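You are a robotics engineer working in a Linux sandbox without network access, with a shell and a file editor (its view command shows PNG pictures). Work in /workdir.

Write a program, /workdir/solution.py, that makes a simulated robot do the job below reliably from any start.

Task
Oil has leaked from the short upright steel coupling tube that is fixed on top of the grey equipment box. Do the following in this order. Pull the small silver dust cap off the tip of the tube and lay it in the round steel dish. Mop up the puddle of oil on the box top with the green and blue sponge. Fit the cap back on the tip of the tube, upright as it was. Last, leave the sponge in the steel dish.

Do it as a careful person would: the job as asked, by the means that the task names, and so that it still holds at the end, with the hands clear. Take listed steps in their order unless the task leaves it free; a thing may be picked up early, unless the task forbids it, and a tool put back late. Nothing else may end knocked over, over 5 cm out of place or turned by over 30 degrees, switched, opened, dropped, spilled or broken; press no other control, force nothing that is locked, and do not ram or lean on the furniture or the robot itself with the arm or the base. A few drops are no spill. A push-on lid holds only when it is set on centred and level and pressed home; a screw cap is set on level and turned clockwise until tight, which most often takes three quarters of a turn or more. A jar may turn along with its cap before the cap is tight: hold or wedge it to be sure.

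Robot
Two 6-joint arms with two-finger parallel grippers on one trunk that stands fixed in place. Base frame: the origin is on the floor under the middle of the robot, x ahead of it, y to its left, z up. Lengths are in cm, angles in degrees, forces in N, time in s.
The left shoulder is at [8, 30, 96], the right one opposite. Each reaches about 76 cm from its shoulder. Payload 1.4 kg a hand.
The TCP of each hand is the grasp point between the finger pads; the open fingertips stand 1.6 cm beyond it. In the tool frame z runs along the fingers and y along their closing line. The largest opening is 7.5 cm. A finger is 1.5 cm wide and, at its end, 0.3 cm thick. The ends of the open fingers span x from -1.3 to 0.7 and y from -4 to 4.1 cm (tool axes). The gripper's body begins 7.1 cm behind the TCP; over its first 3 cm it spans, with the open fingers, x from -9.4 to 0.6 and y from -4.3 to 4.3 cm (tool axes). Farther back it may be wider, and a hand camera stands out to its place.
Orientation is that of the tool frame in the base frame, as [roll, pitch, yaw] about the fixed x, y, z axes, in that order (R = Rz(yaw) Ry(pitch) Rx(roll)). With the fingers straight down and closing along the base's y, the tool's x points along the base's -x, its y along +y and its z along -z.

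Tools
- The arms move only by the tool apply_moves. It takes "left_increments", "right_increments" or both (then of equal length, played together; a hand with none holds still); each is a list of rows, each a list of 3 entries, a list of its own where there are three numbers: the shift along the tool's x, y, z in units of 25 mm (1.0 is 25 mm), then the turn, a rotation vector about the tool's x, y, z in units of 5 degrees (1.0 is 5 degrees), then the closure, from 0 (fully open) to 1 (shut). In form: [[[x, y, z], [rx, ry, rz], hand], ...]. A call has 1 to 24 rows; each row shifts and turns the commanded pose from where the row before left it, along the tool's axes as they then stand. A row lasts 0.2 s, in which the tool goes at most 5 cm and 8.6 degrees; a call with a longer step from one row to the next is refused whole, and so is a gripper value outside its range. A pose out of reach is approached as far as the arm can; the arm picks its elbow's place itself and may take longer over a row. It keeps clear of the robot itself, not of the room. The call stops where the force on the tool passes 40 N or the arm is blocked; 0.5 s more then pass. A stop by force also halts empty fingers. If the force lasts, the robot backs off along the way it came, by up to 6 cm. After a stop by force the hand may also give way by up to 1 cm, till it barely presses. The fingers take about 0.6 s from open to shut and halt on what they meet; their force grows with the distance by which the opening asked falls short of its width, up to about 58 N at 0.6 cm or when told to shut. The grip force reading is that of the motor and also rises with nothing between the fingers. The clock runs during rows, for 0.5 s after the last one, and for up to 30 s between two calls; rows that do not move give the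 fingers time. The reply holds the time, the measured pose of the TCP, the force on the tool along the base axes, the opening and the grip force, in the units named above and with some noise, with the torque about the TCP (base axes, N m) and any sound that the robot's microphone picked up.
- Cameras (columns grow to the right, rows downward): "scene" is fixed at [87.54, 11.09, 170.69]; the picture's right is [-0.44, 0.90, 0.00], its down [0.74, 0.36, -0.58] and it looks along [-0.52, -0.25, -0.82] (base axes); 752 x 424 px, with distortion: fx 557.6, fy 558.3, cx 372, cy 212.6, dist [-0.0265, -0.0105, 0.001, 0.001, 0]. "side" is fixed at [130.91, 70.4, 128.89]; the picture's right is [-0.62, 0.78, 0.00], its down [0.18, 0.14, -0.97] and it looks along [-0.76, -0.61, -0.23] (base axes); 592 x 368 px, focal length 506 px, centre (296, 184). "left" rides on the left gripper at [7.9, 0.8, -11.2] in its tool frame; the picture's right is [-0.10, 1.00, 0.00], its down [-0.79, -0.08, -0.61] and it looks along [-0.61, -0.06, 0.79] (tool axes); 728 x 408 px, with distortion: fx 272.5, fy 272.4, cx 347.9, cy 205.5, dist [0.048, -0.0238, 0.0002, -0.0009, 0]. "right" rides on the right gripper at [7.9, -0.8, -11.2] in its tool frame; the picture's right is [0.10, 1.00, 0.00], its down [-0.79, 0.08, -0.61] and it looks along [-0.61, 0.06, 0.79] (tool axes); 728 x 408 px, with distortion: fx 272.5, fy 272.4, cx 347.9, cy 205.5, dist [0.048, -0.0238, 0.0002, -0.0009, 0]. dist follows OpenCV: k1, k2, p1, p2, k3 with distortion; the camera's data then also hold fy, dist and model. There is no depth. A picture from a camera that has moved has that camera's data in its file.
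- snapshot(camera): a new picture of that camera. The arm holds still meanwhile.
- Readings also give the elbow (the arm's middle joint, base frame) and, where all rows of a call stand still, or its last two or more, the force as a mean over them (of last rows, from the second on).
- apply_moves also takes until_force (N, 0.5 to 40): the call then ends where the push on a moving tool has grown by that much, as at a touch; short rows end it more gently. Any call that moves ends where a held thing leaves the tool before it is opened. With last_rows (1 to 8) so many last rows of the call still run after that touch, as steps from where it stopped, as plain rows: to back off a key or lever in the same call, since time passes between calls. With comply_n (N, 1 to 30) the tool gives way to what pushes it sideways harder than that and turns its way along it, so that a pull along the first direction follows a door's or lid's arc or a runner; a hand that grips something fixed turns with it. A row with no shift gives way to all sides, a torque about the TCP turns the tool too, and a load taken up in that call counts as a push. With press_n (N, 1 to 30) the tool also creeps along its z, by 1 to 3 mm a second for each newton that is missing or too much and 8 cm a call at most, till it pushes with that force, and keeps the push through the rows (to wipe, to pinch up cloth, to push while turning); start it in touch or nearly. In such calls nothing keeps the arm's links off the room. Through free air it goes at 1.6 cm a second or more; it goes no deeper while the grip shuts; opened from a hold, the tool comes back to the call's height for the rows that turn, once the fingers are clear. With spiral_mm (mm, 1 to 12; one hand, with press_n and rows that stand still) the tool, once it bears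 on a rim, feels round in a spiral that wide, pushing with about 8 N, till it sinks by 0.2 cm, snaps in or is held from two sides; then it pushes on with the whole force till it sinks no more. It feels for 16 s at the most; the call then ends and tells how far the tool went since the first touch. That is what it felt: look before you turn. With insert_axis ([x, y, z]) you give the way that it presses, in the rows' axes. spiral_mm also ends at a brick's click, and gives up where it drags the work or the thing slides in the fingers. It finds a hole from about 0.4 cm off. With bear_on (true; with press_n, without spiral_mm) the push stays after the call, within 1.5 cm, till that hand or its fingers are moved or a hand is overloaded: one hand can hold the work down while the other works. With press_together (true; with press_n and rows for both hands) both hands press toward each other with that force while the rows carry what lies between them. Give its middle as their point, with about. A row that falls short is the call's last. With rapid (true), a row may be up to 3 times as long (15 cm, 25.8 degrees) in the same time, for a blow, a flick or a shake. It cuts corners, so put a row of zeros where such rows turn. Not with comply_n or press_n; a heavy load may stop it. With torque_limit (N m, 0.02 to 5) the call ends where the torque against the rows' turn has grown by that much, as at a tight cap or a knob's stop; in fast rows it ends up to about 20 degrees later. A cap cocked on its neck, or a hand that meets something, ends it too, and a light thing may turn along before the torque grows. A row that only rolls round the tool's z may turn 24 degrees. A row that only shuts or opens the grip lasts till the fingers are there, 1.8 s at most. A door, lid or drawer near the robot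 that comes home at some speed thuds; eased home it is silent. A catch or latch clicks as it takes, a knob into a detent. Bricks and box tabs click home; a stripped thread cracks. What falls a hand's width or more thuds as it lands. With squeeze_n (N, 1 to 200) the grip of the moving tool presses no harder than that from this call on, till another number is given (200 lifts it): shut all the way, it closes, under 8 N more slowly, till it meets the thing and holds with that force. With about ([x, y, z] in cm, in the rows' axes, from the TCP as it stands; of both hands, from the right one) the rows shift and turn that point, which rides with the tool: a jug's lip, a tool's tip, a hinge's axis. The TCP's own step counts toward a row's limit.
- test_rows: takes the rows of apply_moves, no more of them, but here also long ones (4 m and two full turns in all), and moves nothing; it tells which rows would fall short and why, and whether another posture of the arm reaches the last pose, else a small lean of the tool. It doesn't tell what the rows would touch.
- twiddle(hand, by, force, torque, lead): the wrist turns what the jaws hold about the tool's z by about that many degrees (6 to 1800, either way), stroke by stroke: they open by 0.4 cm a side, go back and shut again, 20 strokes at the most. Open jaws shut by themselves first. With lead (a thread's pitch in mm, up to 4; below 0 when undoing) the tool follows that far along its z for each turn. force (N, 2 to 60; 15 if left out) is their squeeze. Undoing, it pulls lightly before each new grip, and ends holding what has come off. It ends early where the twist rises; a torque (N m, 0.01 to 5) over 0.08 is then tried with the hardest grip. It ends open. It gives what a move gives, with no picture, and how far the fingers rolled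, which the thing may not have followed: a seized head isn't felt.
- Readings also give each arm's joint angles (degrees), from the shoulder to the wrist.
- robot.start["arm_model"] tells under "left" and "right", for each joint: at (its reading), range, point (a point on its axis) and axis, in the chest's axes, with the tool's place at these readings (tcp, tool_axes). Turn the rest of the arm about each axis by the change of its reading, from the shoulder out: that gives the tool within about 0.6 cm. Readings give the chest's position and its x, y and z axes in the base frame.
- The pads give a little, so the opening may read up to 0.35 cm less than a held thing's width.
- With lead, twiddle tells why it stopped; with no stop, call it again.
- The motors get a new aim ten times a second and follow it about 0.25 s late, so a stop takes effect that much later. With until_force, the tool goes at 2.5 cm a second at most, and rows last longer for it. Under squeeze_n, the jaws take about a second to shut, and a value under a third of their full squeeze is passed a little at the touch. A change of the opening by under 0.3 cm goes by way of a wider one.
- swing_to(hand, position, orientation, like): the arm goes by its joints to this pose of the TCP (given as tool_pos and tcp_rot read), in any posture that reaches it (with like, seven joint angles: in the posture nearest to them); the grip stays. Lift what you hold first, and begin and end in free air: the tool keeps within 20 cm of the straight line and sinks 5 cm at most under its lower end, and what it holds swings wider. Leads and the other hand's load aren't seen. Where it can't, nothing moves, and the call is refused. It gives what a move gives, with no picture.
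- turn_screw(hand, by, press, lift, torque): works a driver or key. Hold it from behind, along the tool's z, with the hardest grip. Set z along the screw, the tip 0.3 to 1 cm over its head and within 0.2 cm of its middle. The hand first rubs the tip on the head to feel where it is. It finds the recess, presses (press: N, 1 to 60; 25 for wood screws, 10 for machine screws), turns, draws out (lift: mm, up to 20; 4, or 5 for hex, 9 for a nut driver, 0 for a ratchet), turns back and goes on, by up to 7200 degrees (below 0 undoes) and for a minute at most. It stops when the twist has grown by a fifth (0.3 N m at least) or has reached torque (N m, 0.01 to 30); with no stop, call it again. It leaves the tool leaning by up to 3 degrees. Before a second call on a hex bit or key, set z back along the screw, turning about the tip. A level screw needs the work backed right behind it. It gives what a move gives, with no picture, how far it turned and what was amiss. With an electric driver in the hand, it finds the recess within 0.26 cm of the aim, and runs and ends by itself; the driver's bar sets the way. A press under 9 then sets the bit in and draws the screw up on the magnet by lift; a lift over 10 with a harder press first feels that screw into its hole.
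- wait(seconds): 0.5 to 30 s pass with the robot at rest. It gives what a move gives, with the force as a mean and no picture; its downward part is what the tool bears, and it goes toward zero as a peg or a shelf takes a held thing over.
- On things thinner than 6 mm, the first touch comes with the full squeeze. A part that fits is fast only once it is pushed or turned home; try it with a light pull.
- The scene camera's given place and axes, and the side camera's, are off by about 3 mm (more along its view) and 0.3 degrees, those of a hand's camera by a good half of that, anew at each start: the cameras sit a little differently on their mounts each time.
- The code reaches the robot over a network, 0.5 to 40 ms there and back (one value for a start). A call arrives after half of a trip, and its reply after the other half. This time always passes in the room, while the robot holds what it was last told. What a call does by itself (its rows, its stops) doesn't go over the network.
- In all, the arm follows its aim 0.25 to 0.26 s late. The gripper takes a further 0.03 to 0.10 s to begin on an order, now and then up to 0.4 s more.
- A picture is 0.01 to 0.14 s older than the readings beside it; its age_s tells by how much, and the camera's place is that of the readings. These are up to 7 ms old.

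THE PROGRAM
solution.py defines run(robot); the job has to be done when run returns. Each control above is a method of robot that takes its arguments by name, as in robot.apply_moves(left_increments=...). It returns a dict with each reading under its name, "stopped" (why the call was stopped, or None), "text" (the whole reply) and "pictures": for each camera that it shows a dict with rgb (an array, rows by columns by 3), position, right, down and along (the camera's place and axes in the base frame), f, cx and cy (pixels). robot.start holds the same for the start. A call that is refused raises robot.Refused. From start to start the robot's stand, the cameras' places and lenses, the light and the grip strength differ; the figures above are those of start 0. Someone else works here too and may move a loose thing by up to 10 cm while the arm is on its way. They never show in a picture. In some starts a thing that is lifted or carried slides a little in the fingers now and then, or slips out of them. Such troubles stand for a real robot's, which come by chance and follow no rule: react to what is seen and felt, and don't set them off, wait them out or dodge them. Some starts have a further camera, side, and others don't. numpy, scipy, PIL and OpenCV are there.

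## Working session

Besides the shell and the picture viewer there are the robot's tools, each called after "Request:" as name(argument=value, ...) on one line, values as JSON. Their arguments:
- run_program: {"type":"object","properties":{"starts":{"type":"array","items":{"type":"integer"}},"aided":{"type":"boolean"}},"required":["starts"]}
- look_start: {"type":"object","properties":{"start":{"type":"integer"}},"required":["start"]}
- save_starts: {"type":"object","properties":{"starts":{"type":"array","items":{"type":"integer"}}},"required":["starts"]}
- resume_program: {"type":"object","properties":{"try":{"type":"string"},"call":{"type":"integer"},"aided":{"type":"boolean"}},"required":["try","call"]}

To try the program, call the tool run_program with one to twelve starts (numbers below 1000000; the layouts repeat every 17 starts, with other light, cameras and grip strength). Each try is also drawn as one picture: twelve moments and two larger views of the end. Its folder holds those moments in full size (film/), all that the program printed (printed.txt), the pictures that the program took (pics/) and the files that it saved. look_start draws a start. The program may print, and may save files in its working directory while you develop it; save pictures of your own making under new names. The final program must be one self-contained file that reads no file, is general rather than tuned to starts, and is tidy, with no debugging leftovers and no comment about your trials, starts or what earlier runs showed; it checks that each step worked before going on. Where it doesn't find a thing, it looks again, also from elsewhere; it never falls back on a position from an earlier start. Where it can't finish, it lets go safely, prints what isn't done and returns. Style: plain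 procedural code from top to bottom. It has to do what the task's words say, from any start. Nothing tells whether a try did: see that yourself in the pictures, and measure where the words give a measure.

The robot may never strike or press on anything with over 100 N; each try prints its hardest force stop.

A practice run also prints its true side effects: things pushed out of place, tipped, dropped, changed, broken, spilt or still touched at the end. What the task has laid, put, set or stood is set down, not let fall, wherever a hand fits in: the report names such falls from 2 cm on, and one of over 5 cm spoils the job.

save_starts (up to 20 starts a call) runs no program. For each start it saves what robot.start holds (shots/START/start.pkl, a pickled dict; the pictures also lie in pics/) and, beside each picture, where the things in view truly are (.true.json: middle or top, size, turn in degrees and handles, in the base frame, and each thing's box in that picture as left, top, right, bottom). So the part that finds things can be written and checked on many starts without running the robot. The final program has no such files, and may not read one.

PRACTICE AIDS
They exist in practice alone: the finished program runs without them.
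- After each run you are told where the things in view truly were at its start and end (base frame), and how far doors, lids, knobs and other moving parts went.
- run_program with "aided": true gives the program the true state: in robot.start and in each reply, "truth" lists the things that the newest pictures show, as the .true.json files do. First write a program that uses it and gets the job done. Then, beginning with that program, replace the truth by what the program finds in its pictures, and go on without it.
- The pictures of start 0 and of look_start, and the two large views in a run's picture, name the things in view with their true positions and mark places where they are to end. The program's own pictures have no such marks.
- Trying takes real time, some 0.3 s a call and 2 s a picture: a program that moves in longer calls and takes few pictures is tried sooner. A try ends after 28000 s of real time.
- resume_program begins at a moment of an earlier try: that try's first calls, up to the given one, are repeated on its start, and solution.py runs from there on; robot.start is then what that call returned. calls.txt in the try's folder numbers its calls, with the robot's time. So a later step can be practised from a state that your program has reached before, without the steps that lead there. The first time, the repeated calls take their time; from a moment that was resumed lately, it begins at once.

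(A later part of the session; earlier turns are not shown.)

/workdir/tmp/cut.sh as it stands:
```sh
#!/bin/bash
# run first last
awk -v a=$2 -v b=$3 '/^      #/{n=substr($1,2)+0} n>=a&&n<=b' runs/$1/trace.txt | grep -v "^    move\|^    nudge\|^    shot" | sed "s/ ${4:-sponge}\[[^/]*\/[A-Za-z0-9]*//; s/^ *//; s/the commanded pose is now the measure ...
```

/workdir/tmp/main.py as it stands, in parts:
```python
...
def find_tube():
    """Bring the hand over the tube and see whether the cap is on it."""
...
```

View /workdir/runs/021_start9/film.png

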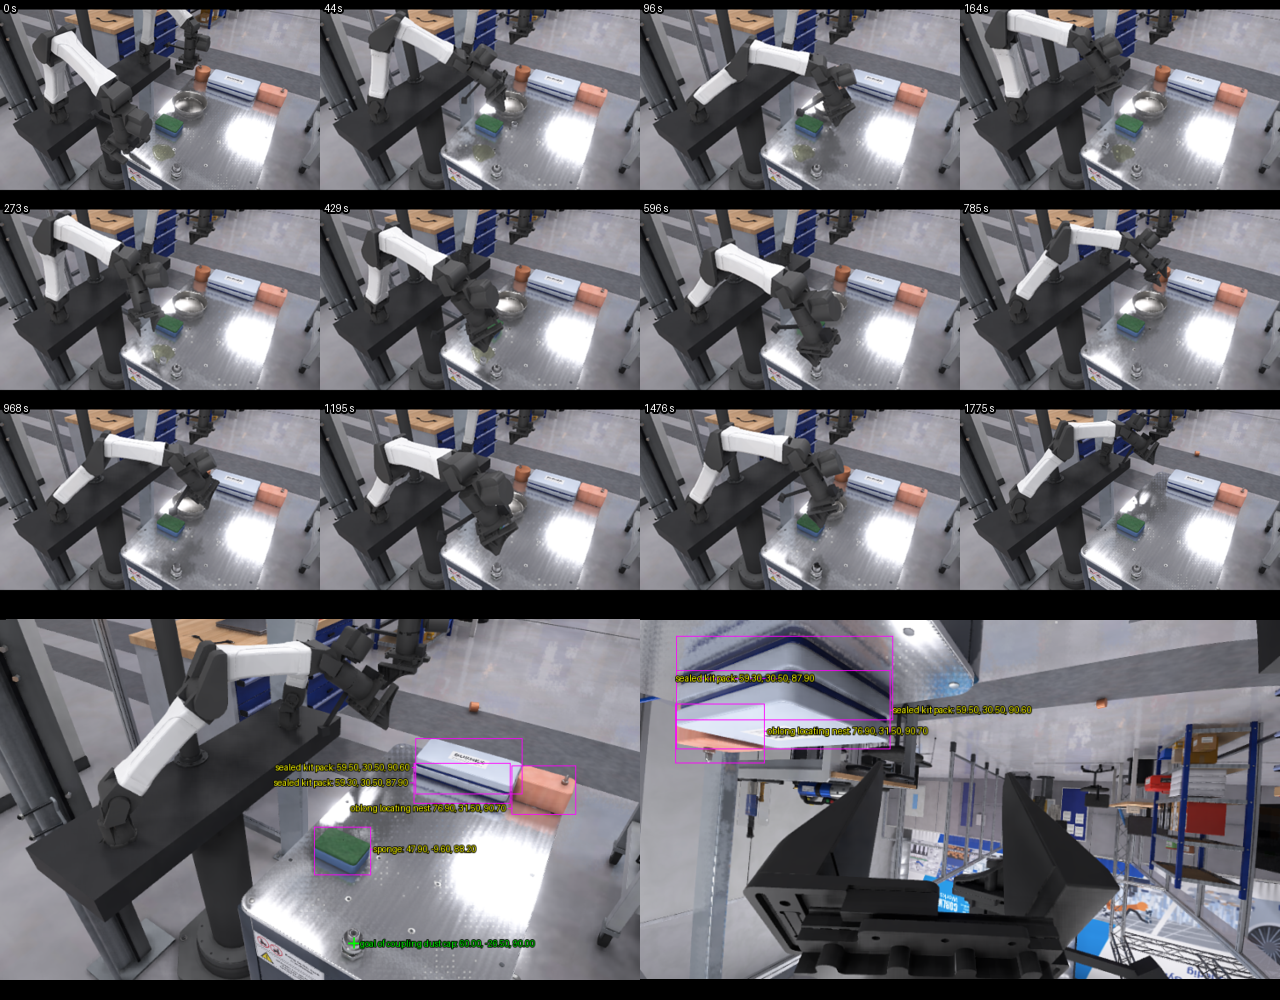

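```bash
cd /workdir && tmp/cut.sh 021_start9 326 336; echo ...; tmp/cut.sh 021_start9 853 886; grep -n "shot" runs/021_start9/trace.txt | grep -i "press_cap\|find_tube"
```

```text
#326 t620.8 [59.85, -26.45, 92.11] [-176.8, 24.3, -174.9] gap 2.15/31.2  cap[60.0, -26.5, 91.0]/1
#327 t622.4 [59.78, -26.39, 92.06] [-176.8, 24.2, -174.8] gap 2.15/31.8  cap[60.0, -26.5, 91.0]/1
#328 t624.1 [59.77, -26.47, 92.03] [-176.8, 24.1, -174.9] gap 2.15/30.8  cap[60.0, -26.5, 91.0]/1
#329 t626.0 [59.65, -26.45, 91.87] [-176.8, 23.6, -175.0] gap 2.15/31.8 ['heard: snap'] cap[60.0, -26.5, 90.9]/0
#330 t627.5 [59.83, -26.44, 92.07] [-176.7, 24.4, -175.0] gap 2.15/31.9  cap[60.0, -26.5, 90.9]/0
#331 t628.7 [59.84, -26.41, 92.06] [-176.7, 24.3, -174.9] gap 2.15/31.9  cap[60.0, -26.5, 90.9]/0
#332 t630.0 [59.86, -26.4, 92.06] [-176.7, 24.3, -174.9] gap 4.47/0.1  cap[60.0, -26.5, 90.9]/0
#333 t631.9 [60.21, -26.33, 93.74] [-176.7, 24.4, -174.8] gap 4.47/0.0  cap[60.0, -26.5, 90.9]/0
== find_tube
#334 t633.1 [60.32, -26.31, 93.2] [-176.7, 23.3, -174.8] gap 4.47/0.0  cap[60.0, -26.5, 90.9]/0
#335 t635.8 [56.34, -26.72, 96.83] [-177.1, 24.9, -175.0] gap 4.47/0.0  cap[60.0, -26.5, 90.9]/0
search ['COLLAR'] -> ([ 60.46 -26.3   87.15], 0.50)
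refine ['CAPPED_TUBE'] -> ([ 60.44 -26.29  87.13], 0.32)
refine ['BARE_TUBE'] -> ([ 60.46 -26.3   87.15], 0.43)
== pick_cap_from_dish
...
#853 t1680.9 [59.75, -26.67, 92.55] [-176.5, 25.6, -174.5] gap 4.54/0.2  cap[60.0, -26.5, 90.9]/0
search ['CAP'] -> ([ 60.62 -27.05  90.63], 0.09)
#855 t1683.2 [59.74, -26.5, 92.52] [-177.0, 25.6, -174.6] gap 2.1/36.8  cap[60.0, -26.5, 90.9]/0
grasp [] -> True
#856 t1685.3 [60.09, -26.6, 92.8] [-177.0, 23.4, -174.7] gap 2.1/36.6  cap[60.0, -26.5, 90.9]/0
#857 t1687.5 [59.72, -26.52, 97.76] [-177.0, 27.0, -174.5] gap 2.1/36.3 ['heard: pop'] cap[59.4, -26.5, 95.8]/4
#858 t1689.2 [59.52, -26.54, 95.47] [-177.1, 24.6, -174.5] gap 2.1/36.3  cap[59.3, -26.5, 93.5]/1
== set_down_in_dish
#859 t1694.5 [49.44, 2.26, 93.42] [-174.7, 25.0, -140.9] gap 2.1/36.6  cap[49.5, 2.8, 91.3]/4
#860 t1695.7 [49.34, 2.59, 93.15] [-174.5, 24.8, -140.3] gap 2.1/36.2  cap[49.4, 3.2, 91.0]/4
#861 t1697.4 [48.19, 3.95, 93.16] [-174.4, 24.9, -138.2] gap 2.1/36.3  cap[48.2, 4.6, 91.0]/4
search ['DISH'] -> ([45.01 11.58 86.69], 0.52)
#863 t1700.2 [45.3, 9.72, 92.73] [-176.2, 26.5, -132.5] gap 2.1/36.3  cap[45.2, 10.4, 90.4]/3
#864 t1701.9 [44.49, 10.86, 93.68] [-176.3, 27.9, -130.9] gap 2.1/36.3  cap[44.4, 11.8, 91.6]/5
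search ['DISH'] -> ([42.4  19.9  86.41], 0.39)
#866 t1704.7 [43.0, 18.02, 92.36] [-176.4, 35.9, -125.7] gap 2.1/36.7  cap[42.9, 19.0, 90.1]/12
#867 t1706.4 [41.77, 19.44, 93.77] [-176.4, 38.5, -123.7] gap 2.1/36.4 ['heard: thud'] cap[41.6, 20.5, 91.2]/14
search ['DISH'] -> ([38.35 30.3  85.72], 0.28)
#869 t1709.7 [38.26, 29.22, 92.95] [-176.7, 52.4, -116.1] gap 2.1/36.4 ['heard: thud, thud, thud'] cap[38.1, 30.8, 91.1]/28
#870 t1711.0 [38.12, 30.08, 93.85] [-176.5, 54.6, -115.5] gap 2.1/36.3  cap[37.9, 31.7, 92.0]/30
search ['DISH'] -> ([44.47 29.64 85.81], 0.26)
== find_dish
#872 t1712.6 [38.24, 29.7, 92.42] [-176.5, 53.1, -115.6] gap 2.1/36.5  cap[37.8, 31.5, 90.6]/28
#873 t1714.3 [38.17, 29.96, 94.14] [-176.3, 54.7, -115.1] gap 2.1/36.7  cap[37.9, 31.7, 92.2]/30
#874 t1716.1 [36.7, 26.45, 94.88] [-175.8, 46.6, -114.8] gap 2.1/36.4  cap[36.3, 28.2, 92.8]/22
search ['DISH'] -> ([52.68 31.58 85.86], 0.29)
#876 t1719.0 [33.91, 21.26, 100.69] [-176.9, 40.2, -115.7] gap 2.1/36.6  cap[33.4, 23.1, 98.5]/16
#877 t1720.6 [33.65, 21.19, 102.14] [-176.8, 41.3, -115.5] gap 2.1/36.0  cap[33.1, 23.1, 99.9]/17
search ['DISH'] -> ([43.9  29.89 85.41], 0.20)
#879 t1723.7 [36.46, 26.51, 95.47] [-176.6, 46.7, -115.9] gap 2.1/36.0  cap[35.8, 28.3, 93.4]/22
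search ['DISH'] -> ([50.43 34.58 85.93], 0.26)
#881 t1727.0 [42.67, 16.6, 100.71] [-176.2, 41.8, -124.8] gap 2.1/36.4  cap[42.2, 18.3, 98.8]/17
search ['DISH'] -> ([44.48 30.43 86.59], 0.18)
#883 t1730.4 [36.67, 26.32, 95.46] [-176.8, 48.3, -116.2] gap 2.1/36.4  cap[36.5, 28.1, 93.5]/24
search ['DISH'] -> ([51.6  32.42 85.86], 0.26)
#885 t1734.0 [25.16, 25.92, 100.85] [-176.3, 42.3, -105.3] gap 2.1/36.6  cap[24.4, 28.0, 98.5]/17
search ['DISH'] -> ([50.64 32.98 85.11], 0.27)
25:    shot 3 right find_tube<lay_cap_in_dish
74:    shot 9 right find_tube
82:    shot 10 right find_tube<lay_cap_in_dish
651:    shot 87 right find_tube<press_cap_home<fit_cap_back
```

```bash
cd /workdir && python - <<'E'
import re,glob,numpy as np
out={True:[],False:[]}
for run in sorted(glob.glob('runs/01[1-9]*')+glob.glob('runs/02*')):
    try: t=open(run+'/trace.txt').read()
    except: continue
    for m in re.finditer(r"cap(\[[^\]]*\])/\d+[^\n]*\n(?:    (?:move|nudge)[^\n]*\n)*    shot (\d+) right find_tube[^\n]*\n    search \['COLLAR'\] -> \(\[(.*?)\], ([\d.]+)\)\n    refine \['CAPPED_TUBE'\] -> \(.*?, ([\d.-]+)\)\n    refine \['BARE_TUBE'\] -> \(.*?, ([\d.-]+)\)",t):
        c=np.array(eval(m[1])); p=np.array(m[3].split(),float); on=np.linalg.norm(c[:2]-p[:2])<1.5 and c[2]>90
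        out[bool(on)].append((round(float(m[5])-float(m[6]),2),run[5:],m[2]))
for k in out:
    v=sorted(out[k]); print(k,len(v),v[:8] if k else v[-6:],np.median([x[0] for x in v]))
E
```

```text
True 123 [(-0.11, '021_start9', '87'), (-0.03, '013_start25', '3'), (-0.03, '013_start29', '3'), (-0.02, '012_start11', '3'), (-0.02, '013_start30', '3'), (-0.02, '014_start39', '3'), (-0.02, '020_start11', '51'), (-0.02, '020_start11', '7')] 0.02
False 49 [(-0.23, '021_start12', '10'), (-0.23, '021_start12', '9'), (-0.22, '013_start21', '8'), (-0.22, '021_start12', '20'), (-0.21, '021_start12', '19'), (-0.2, '013_start21', '7')] -0.25
```

```bash
cd /workdir; wc -l tmp/main.py; sed -n 1,420p tmp/main.py
```

```text
1140 tmp/main.py
"""Pull the dust cap off the coupling, mop up the oil, refit the cap and leave the sponge in the dish.

The right arm does the work, guided by the camera on its hand. Lengths are in cm, forces in N.
"""
from itertools import chain
from types import SimpleNamespace

import cv2
import numpy as np
from numpy.linalg import norm
from scipy.optimize import least_squares
from scipy.spatial.transform import Rotation

UP = np.array([0.0, 0.0, 1.0])

# The arm. Its third joint is rigid.
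JOINTS = [0, 1, 3, 4, 5, 6]
STIFFNESS = np.array([80.0, 80.0, 80.0, 10.0, 10.0, 10.0]) * 100  # N cm / rad
FRICTION = np.radians([0.13, 0.65, 0.25, 0.22, 0.22, 0.2])  # how far a joint trails its command
NIMBLE = [0, 2, 3]  # swivel, elbow and wrist pitch: the joints for small corrections
FULL_OPENING = 7.5
FINGERTIPS = np.array([[0.45, -3.93, 1.6], [0.45, 3.93, 1.6]])  # corners that the camera sees, tool frame
FINGER = np.array([[0.7, 2.6, 1.6], [0.7, 3.1, 0], [0.7, 4, -2.9], [-1.3, 2.6, 1.6], [-3.1, 2.9, -0.7]])  # open for the cap
CAMERA_AND_SIGHT = np.array([[10, -3, -10], [10, 1.5, -10], [4, 0, -5], [2.7, 0, -3], [1.5, 0, -1]])
UNDERSIDE = np.vstack([FINGER, FINGER * [1, -1, 1], CAMERA_AND_SIGHT])
TILT = 30.0  # the fingers lean forward by this much, which gives the arm its reach
FAST, SLOW = 2.0, 0.4  # cm a row
FIRM, GENTLE = 40, 5  # squeeze

# The things. Heights are taken from the box top.
CAP_WIDTH, CAP_HEIGHT, CAP_OPENING = 2.2, 1.7, 4.5
CAP_SEAT, TUBE_TIP, TUBE_RADIUS = 3.4, 4.6, 2.1
DISH_RADIUS, DISH_FLOOR_RADIUS, DISH_FLOOR, DISH_RIM = 7.5, 6.1, 1.4, 4.3
SPONGE_LENGTH, SPONGE_WIDTH, SPONGE_HEIGHT = 9.0, 6.0, 3.2

arm = SimpleNamespace()
world = SimpleNamespace()


class Failed(Exception):
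    """A step cannot be finished."""


class Slipped(Exception):
    """The held thing, of the given width, has left the fingers."""


# ---------------------------------------------------------------- geometry

def turned(rotvec):
    return Rotation.from_rotvec(rotvec).as_matrix()


def rotvec(matrix):
    return Rotation.from_matrix(matrix).as_rotvec()


def heading(yaw):
    return np.array([np.cos(yaw), np.sin(yaw), 0.0])


def across(yaw):
    return heading(yaw + np.pi / 2)


def bearing(point):
    """The direction in which the arm's first joint sees a point."""
    x, y = point[:2] - arm.points[0][:2]
    return np.arctan2(y, x)


def facing(yaw, tilt=TILT):
    """Fingers down and leaning toward yaw, with a level closing line."""
    return turned(yaw * UP) @ turned([0, -np.radians(tilt), 0]) @ np.diag([-1.0, 1.0, -1.0])


def at_height(point, z):
    return np.array([point[0], point[1], z])


def apart(a, b):
    return norm(a[..., :2] - b[..., :2], axis=-1)


def grip_point(foot, yaw):
    """Where the TCP stands to hold a cap: the fingertips end a little above its foot."""
    return foot - 0.6 * heading(yaw) + 2.05 * UP


def in_dish(point):
    return apart(point, world.dish) < DISH_FLOOR_RADIUS


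def ground(points, dish_floor=DISH_FLOOR):
    """The height of the box top, or of what stands on it, under these points."""
    yaw = world.rest[1]
    offsets = (points - world.sponge) @ np.array([heading(yaw), across(yaw)]).T
    on_sponge = (abs(offsets) < [SPONGE_LENGTH / 2, SPONGE_WIDTH / 2]).all(-1)
    return world.top + np.select(
        [apart(points, world.tube) < TUBE_RADIUS, in_dish(points), apart(points, world.dish) < DISH_RADIUS, on_sponge],
        [TUBE_TIP, dish_floor, DISH_RIM, SPONGE_HEIGHT])


# ---------------------------------------------------------------- moving the arm

def forward(q):
    """Position, orientation and Jacobian of the TCP at these joint angles."""
    turn, shift, axes, points = np.eye(3), np.zeros(3), [], []
    for axis, point, step in zip(arm.axes, arm.points, turned(arm.axes * (q - arm.home)[:, None])):
        axes.append(turn @ axis)
        points.append(turn @ point + shift)
        shift, turn = shift + turn @ (point - step @ point), turn @ step
    tcp = turn @ arm.home_tcp + shift
    return tcp, turn @ arm.home_turn, np.vstack([np.cross(axes, tcp - points).T, np.transpose(axes)])


def inverse(position, turn, q):
    """The joint angles near q that give this pose, or None."""
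    for _ in range(30):
        tcp, now, jacobian = forward(q)
        miss = np.r_[position - tcp, rotvec(turn @ now.T)]
        if norm(miss) < 1e-4:
            return q
        q = q + np.clip(np.linalg.lstsq(jacobian, miss, rcond=None)[0], -0.3, 0.3)
    return None


def reachable(position, turn):
    q = inverse(position, turn @ arm.skew.T, arm.home)
    return q is not None and (q > arm.range[:, 0] + 0.05).all() and (q < arm.range[:, 1] - 0.05).all()


def within_reach(position, turn):
    """That orientation, leant forward as much further as the reach to the position demands, or None."""
    for extra in np.radians(np.arange(0, 41, 2)):
        leant = turned(-extra * across(bearing(position))) @ turn
        if reachable(position, leant):
            return leant
    return None


def hand_turn():
    return arm.turn @ arm.skew


def take_readings(reply):
    """The TCP's place is read more finely than the joints, so these are trimmed to agree with it."""
    arm.tcp, arm.gap = np.array(reply["right_tool_pos"], float), reply["right_finger_gap"]
    for sound in ("pop", "snap"):
        if sound in str(reply.get("heard")):
            arm.heard = sound
    joints = np.radians(reply["right_joint angles"])[JOINTS]
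    position, _, jacobian = forward(joints)
    arm.joints = joints + np.linalg.pinv(jacobian[:3]) @ (arm.tcp - position)
    arm.turn = forward(arm.joints)[1]


def start_arm(robot):
    model = robot.start["arm_model"]["right"]
    chest, chest_axes = np.array(robot.start["chest position"]), np.array(robot.start["chest axes"])
    axes = np.array(model["axis"])[JOINTS] @ chest_axes
    arm.robot = robot
    arm.axes = axes / norm(axes, axis=1, keepdims=True)
    arm.points = chest + np.array(model["point"])[JOINTS] @ chest_axes
    arm.home, arm.range = np.radians(model["at"])[JOINTS], np.radians(model["range"])[JOINTS]
    arm.home_tcp = chest + np.array(model["tcp"]) @ chest_axes
    arm.home_turn = turned(rotvec((np.array(model["tool_axes"]) @ chest_axes).T))
    arm.skew = np.eye(3)  # from the tool's orientation as read to the true one
    arm.camera_shift = np.zeros(3)  # from the camera's place as given to the true one, tool frame
    arm.closure, arm.holding, arm.heard = 0.0, None, None
    take_readings(robot.start)
    arm.command, arm.lead = arm.joints, np.zeros(6)


def play(rows, **options):
    """Run rows. Tells whether they ran to their end; if not, the command starts anew where the arm stands."""
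    reply = arm.robot.apply_moves(right_increments=rows, **options)
    take_readings(reply)
    complete = not reply["stopped"] and "out of reach" not in reply["text"]
    if not complete:
        arm.command, arm.lead = arm.joints, np.zeros(6)
    if arm.holding and (arm.gap < 0.7 * arm.holding or "left the tool" in str(reply["stopped"])):
        width, arm.holding = arm.holding, None
        raise Slipped(width)
    return complete


def send(commands):
    """Play joint commands as rows. Tells whether all of them ran."""
    rows, (position, turn, _), q = [], forward(arm.command), arm.command
    for command in commands:
        parts = int(np.degrees(abs(command - q).max()) / 3.5) + 1
        for part in np.linspace(q, command, parts + 1)[1:]:
            new_position, new_turn, _ = forward(part)
            shift, swing = turn.T @ (new_position - position), np.degrees(rotvec(turn.T @ new_turn))
            rows.append([list(shift / 2.5), list(swing / 5), arm.closure])
            position, turn = new_position, new_turn
        q = command
    arm.command = q
    return all(play(rows[first:first + 24]) for first in range(0, len(rows), 24))


def eased(count):
    return 0.5 - 0.5 * np.cos(np.pi * np.arange(1, count + 1) / count)


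def move(goal, turn, speed=FAST, push=0.0):
    """Go straight to a pose and end pushing down with that force (up, below zero).

    Each joint is commanded ahead by its friction and by what the push bends it.
    """
    start, swing = arm.tcp, rotvec(arm.turn.T @ turn @ arm.skew.T)
    count = int(1.5 * max(norm(goal - start) / speed, np.degrees(norm(swing)) / 4, abs(push) / 4)) + 2
    q, strain, lead, commands = arm.joints, arm.command - arm.joints - arm.lead, np.zeros(6), []
    for share in eased(count):
        before, q = q, inverse(start + share * (goal - start), arm.turn @ turned(share * swing), q)
        if q is None or (q < arm.range[:, 0]).any() or (q > arm.range[:, 1]).any():
            raise Failed("a place is out of reach")
        lead = np.where(abs(q - before) > np.radians(0.05), np.sign(q - before) * FRICTION, lead)
        bend = -push * forward(q)[2][2] / STIFFNESS
        commands.append(q + lead + share * bend + (1 - share) * strain)
    arm.lead = lead
    return send(commands + commands[-1:])


def nudge(shift, speed=SLOW):
    """Shift the TCP a little while the shoulder, which sticks most, rests."""
    count = int(norm(shift) / speed) + 1
    steps = [np.zeros(6)]
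    for _ in range(count):
        step = steps[-1].copy()
        step[NIMBLE] += np.linalg.solve(forward(arm.joints + step)[2][:3, NIMBLE], shift / count)
        steps.append(step)
    lead = np.clip(2 * steps[-1], -FRICTION, FRICTION)
    start, arm.lead = arm.command - arm.lead + lead, lead
    return send([start + step for step in steps[1:] + steps[-1:]])


def settle(goal, within):
    """Correct till the TCP is that near. Tells whether the hand is free; if something holds it back, it eases off."""
    for _ in range(8):
        if norm((goal - arm.tcp) * [1, 1, 0.6]) < within:
            break
        start, shift = arm.tcp, 0.8 * (goal - arm.tcp)
        nudge(shift)
        if norm(shift) > 0.65 and (arm.tcp - start) @ shift < 0.2 * shift @ shift:
            relax()
            return False
    return True


def go(goal, turn, speed=FAST, within=0.5):
    """Move through free air to within that much of a pose."""
    turn = within_reach(goal, turn)
    if turn is None:
        raise Failed("a place is out of reach")
    if not (move(goal, turn, speed) or move(goal, turn, SLOW)):
        raise Failed("the arm was stopped on its way")
    settle(goal, within)


def relax():
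    """Take all strain off the joints."""
    arm.lead = np.zeros(6)
    send(np.linspace(arm.command, arm.joints, 4)[1:])


def rise(z, speed=FAST):
    if arm.tcp[2] < z - 0.3:
        go(at_height(arm.tcp, z), hand_turn(), speed, within=1.0)


def set_fingers(opening, squeeze=FIRM):
    arm.closure, arm.holding = float(1 - opening / FULL_OPENING), None
    play([[[0, 0, 0], [0, 0, 0], arm.closure]] * 3, squeeze_n=squeeze)


def grasp(point, width, tolerance, squeeze):
    """Shut the fingers on a thing and note how its point lies in the hand. Tells whether they hold that width."""
    set_fingers(0, squeeze)
    if abs(arm.gap - width) > tolerance:
        return False
    arm.holding, arm.held = arm.gap, in_hand(point)
    arm.tilt = np.degrees(np.arccos(-hand_turn()[2, 2]))
    return True


def in_hand(point):
    return hand_turn().T @ (point - arm.tcp)


def held_point():
    return arm.tcp + hand_turn() @ arm.held


def carry(point, yaw, speed=FAST, within=0.5):
    """Bring the held thing's point there, upright as it was gripped."""
    turn = facing(yaw, arm.tilt)
    go(point - turn @ arm.held, turn, speed, within)


def set_down(point, yaw, opening):
    """Lower the held thing till it rests on something at about that point, let it go and rise."""
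    carry(point + 1.2 * UP, yaw, 2 * SLOW, within=0.4)
    aim = held_point()[2]
    for depth in (0.4, 0.9, 1.4, 1.9, 2.4):
        nudge((point[2] - depth - aim) * UP)
        aim = point[2] - depth
        if held_point()[2] > aim + 0.6:
            relax()
            set_fingers(opening)
            rise(world.clear, 2 * SLOW)
            return
    raise Failed("there is nothing to set the thing on")


def drag(start, end):
    """Press the shut fingertips on a point of a thing and slide it to another place."""
    turn = facing(bearing(start))
    tips = turn @ FINGERTIPS.mean(0)
    set_fingers(0)
    go(start - tips + 4 * UP, turn)
    for point in (start, end):
        move(point - tips, turn, SLOW, push=4)
    relax()
    rise(world.clear)


def park_left_arm(robot):
    """Lift the idle hand and move it outward, clear of the working one."""
    position = np.array(robot.start["left_tool_pos"])
    turn = Rotation.from_euler("xyz", robot.start["left_tcp_rot"], degrees=True).as_matrix()
    shoulder = arm.points[1] * [1, -1, 1]
    for shift in ([0, 0, max(shoulder[2] + 5 - position[2], 0)], [0, max(shoulder[1] + 14 - position[1], 0), 0]):
        count = int(norm(shift) / FAST) + 1
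        robot.apply_moves(left_increments=[[list(turn.T @ shift / count / 2.5), [0, 0, 0], 0]] * count)


# ---------------------------------------------------------------- cameras

def make_view(picture):
    return SimpleNamespace(
        rgb=picture["rgb"], position=np.array(picture["position"], float), edges={},
        axes=np.array([picture["right"], picture["down"], picture["along"]], float),
        lens=np.array([[picture["f"], 0, picture["cx"]], [0, picture.get("fy", picture["f"]), picture["cy"]], [0, 0, 1]]),
        dist=np.array(picture.get("dist", np.zeros(5)), float))


def rays(view, pixels):
    flat = cv2.undistortPoints(np.asarray(pixels, float).reshape(-1, 1, 2), view.lens, view.dist).reshape(-1, 2)
    along = np.c_[flat, np.ones(len(flat))] @ view.axes
    return along / norm(along, axis=1, keepdims=True)


def project(view, points):
    local = (points - view.position) @ view.axes.T
    depth = np.maximum(local[..., 2], 0.1)
    x, y = local[..., 0] / depth, local[..., 1] / depth
    k1, k2, p1, p2, k3 = view.dist
    r2 = np.minimum(x * x + y * y, 3)
    scale = 1 + r2 * (k1 + r2 * (k2 + r2 * k3))
    u = x * scale + 2 * p1 * x * y + p2 * (r2 + 2 * x * x)
    v = y * scale + 2 * p2 * x * y + p1 * (r2 + 2 * y * y)
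    return np.stack([u * view.lens[0, 0] + view.lens[0, 2], v * view.lens[1, 1] + view.lens[1, 2]], -1)


def true_vertical(view):
    """The direction in which the room's upright edges meet, or None where too few show."""
    grey = cv2.cvtColor(view.rgb, cv2.COLOR_RGB2GRAY)
    lines = cv2.createLineSegmentDetector().detect(grey)[0].reshape(-1, 4)
    length = norm(lines[:, :2] - lines[:, 2:], axis=1)
    u, v = np.clip((lines[:, :2] + lines[:, 2:]) / 2, 0, np.array(grey.shape[::-1]) - 1).astype(int).T
    on_gripper = (abs(u - view.lens[0, 2]) < 215) & (v > 150) & (cv2.erode(grey, np.ones((5, 5)))[v, u] < 60)
    keep = (length > 18) & ~on_gripper
    lines, length = lines[keep], length[keep]
    normals = np.cross(rays(view, lines[:, :2]), rays(view, lines[:, 2:]))
    normals /= norm(normals, axis=1, keepdims=True)
    spread = np.radians(0.15 + 12 / length)
    steps = np.radians(np.arange(-8, 8.01, 0.25))
    tries = np.stack(np.meshgrid(steps, steps, [1.0]), -1).reshape(-1, 3)
    up = tries[(np.exp(-0.5 * (tries @ normals.T / spread) ** 2) @ length).argmax()]
    for _ in range(8):
        weighted = normals[:, :2].T * np.exp(-0.25 * (normals @ up / spread) ** 2) / spread ** 2
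        information = weighted @ normals[:, :2] + np.eye(2)
        up = np.r_[np.linalg.solve(information, -weighted @ normals[:, 2]), 1]
    return up / norm(up) if np.linalg.eigvalsh(information)[0] > np.radians(0.5) ** -2 else None


def look():
    """A picture from the hand, with the camera's pose set plumb."""
    view = make_view(arm.robot.snapshot(camera="right")["pictures"]["right"])
    up = true_vertical(view)
    if up is not None:
        arm.skew = arm.turn.T @ turned(np.cross(up, UP)) @ arm.turn
    fix = arm.turn @ arm.skew @ arm.turn.T
    view.axes = view.axes @ fix.T
    view.position = arm.tcp + fix @ (view.position - arm.tcp + arm.turn @ arm.camera_shift)
    return view


def look_at(point, back, height, side=0.0):
    """Look from that far behind, above and left of a point; where that is out of reach, from where the hand is."""
    yaw = bearing(point)
    goal = point - back * heading(yaw) + side * across(yaw) + height * UP
    if within_reach(goal, facing(bearing(goal))) is not None:
        rise(min(goal[2], world.clear))
        go(goal, facing(bearing(goal)), within=1.0)
    return look()


def calibrate_camera(views):
    """Find the camera's true place on the hand from the tips of the open fingers. The last view is the present one."""
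    view, zoom, half = views[-1], 4, 14
    grey = np.max([cv2.cvtColor(v.rgb, cv2.COLOR_RGB2GRAY) for v in views], axis=0)
    turn = hand_turn()
    tips, seen = arm.tcp + FINGERTIPS @ turn.T, []
    for corner in project(view, tips).round().astype(int) - half:
        patch = grey[corner[1]:corner[1] + 2 * half, corner[0]:corner[0] + 2 * half]
        patch = cv2.resize(patch, None, fx=zoom, fy=zoom, interpolation=cv2.INTER_CUBIC)
        dark = (patch < np.percentile(patch, [5, 60]).mean()).astype(np.uint8)
```

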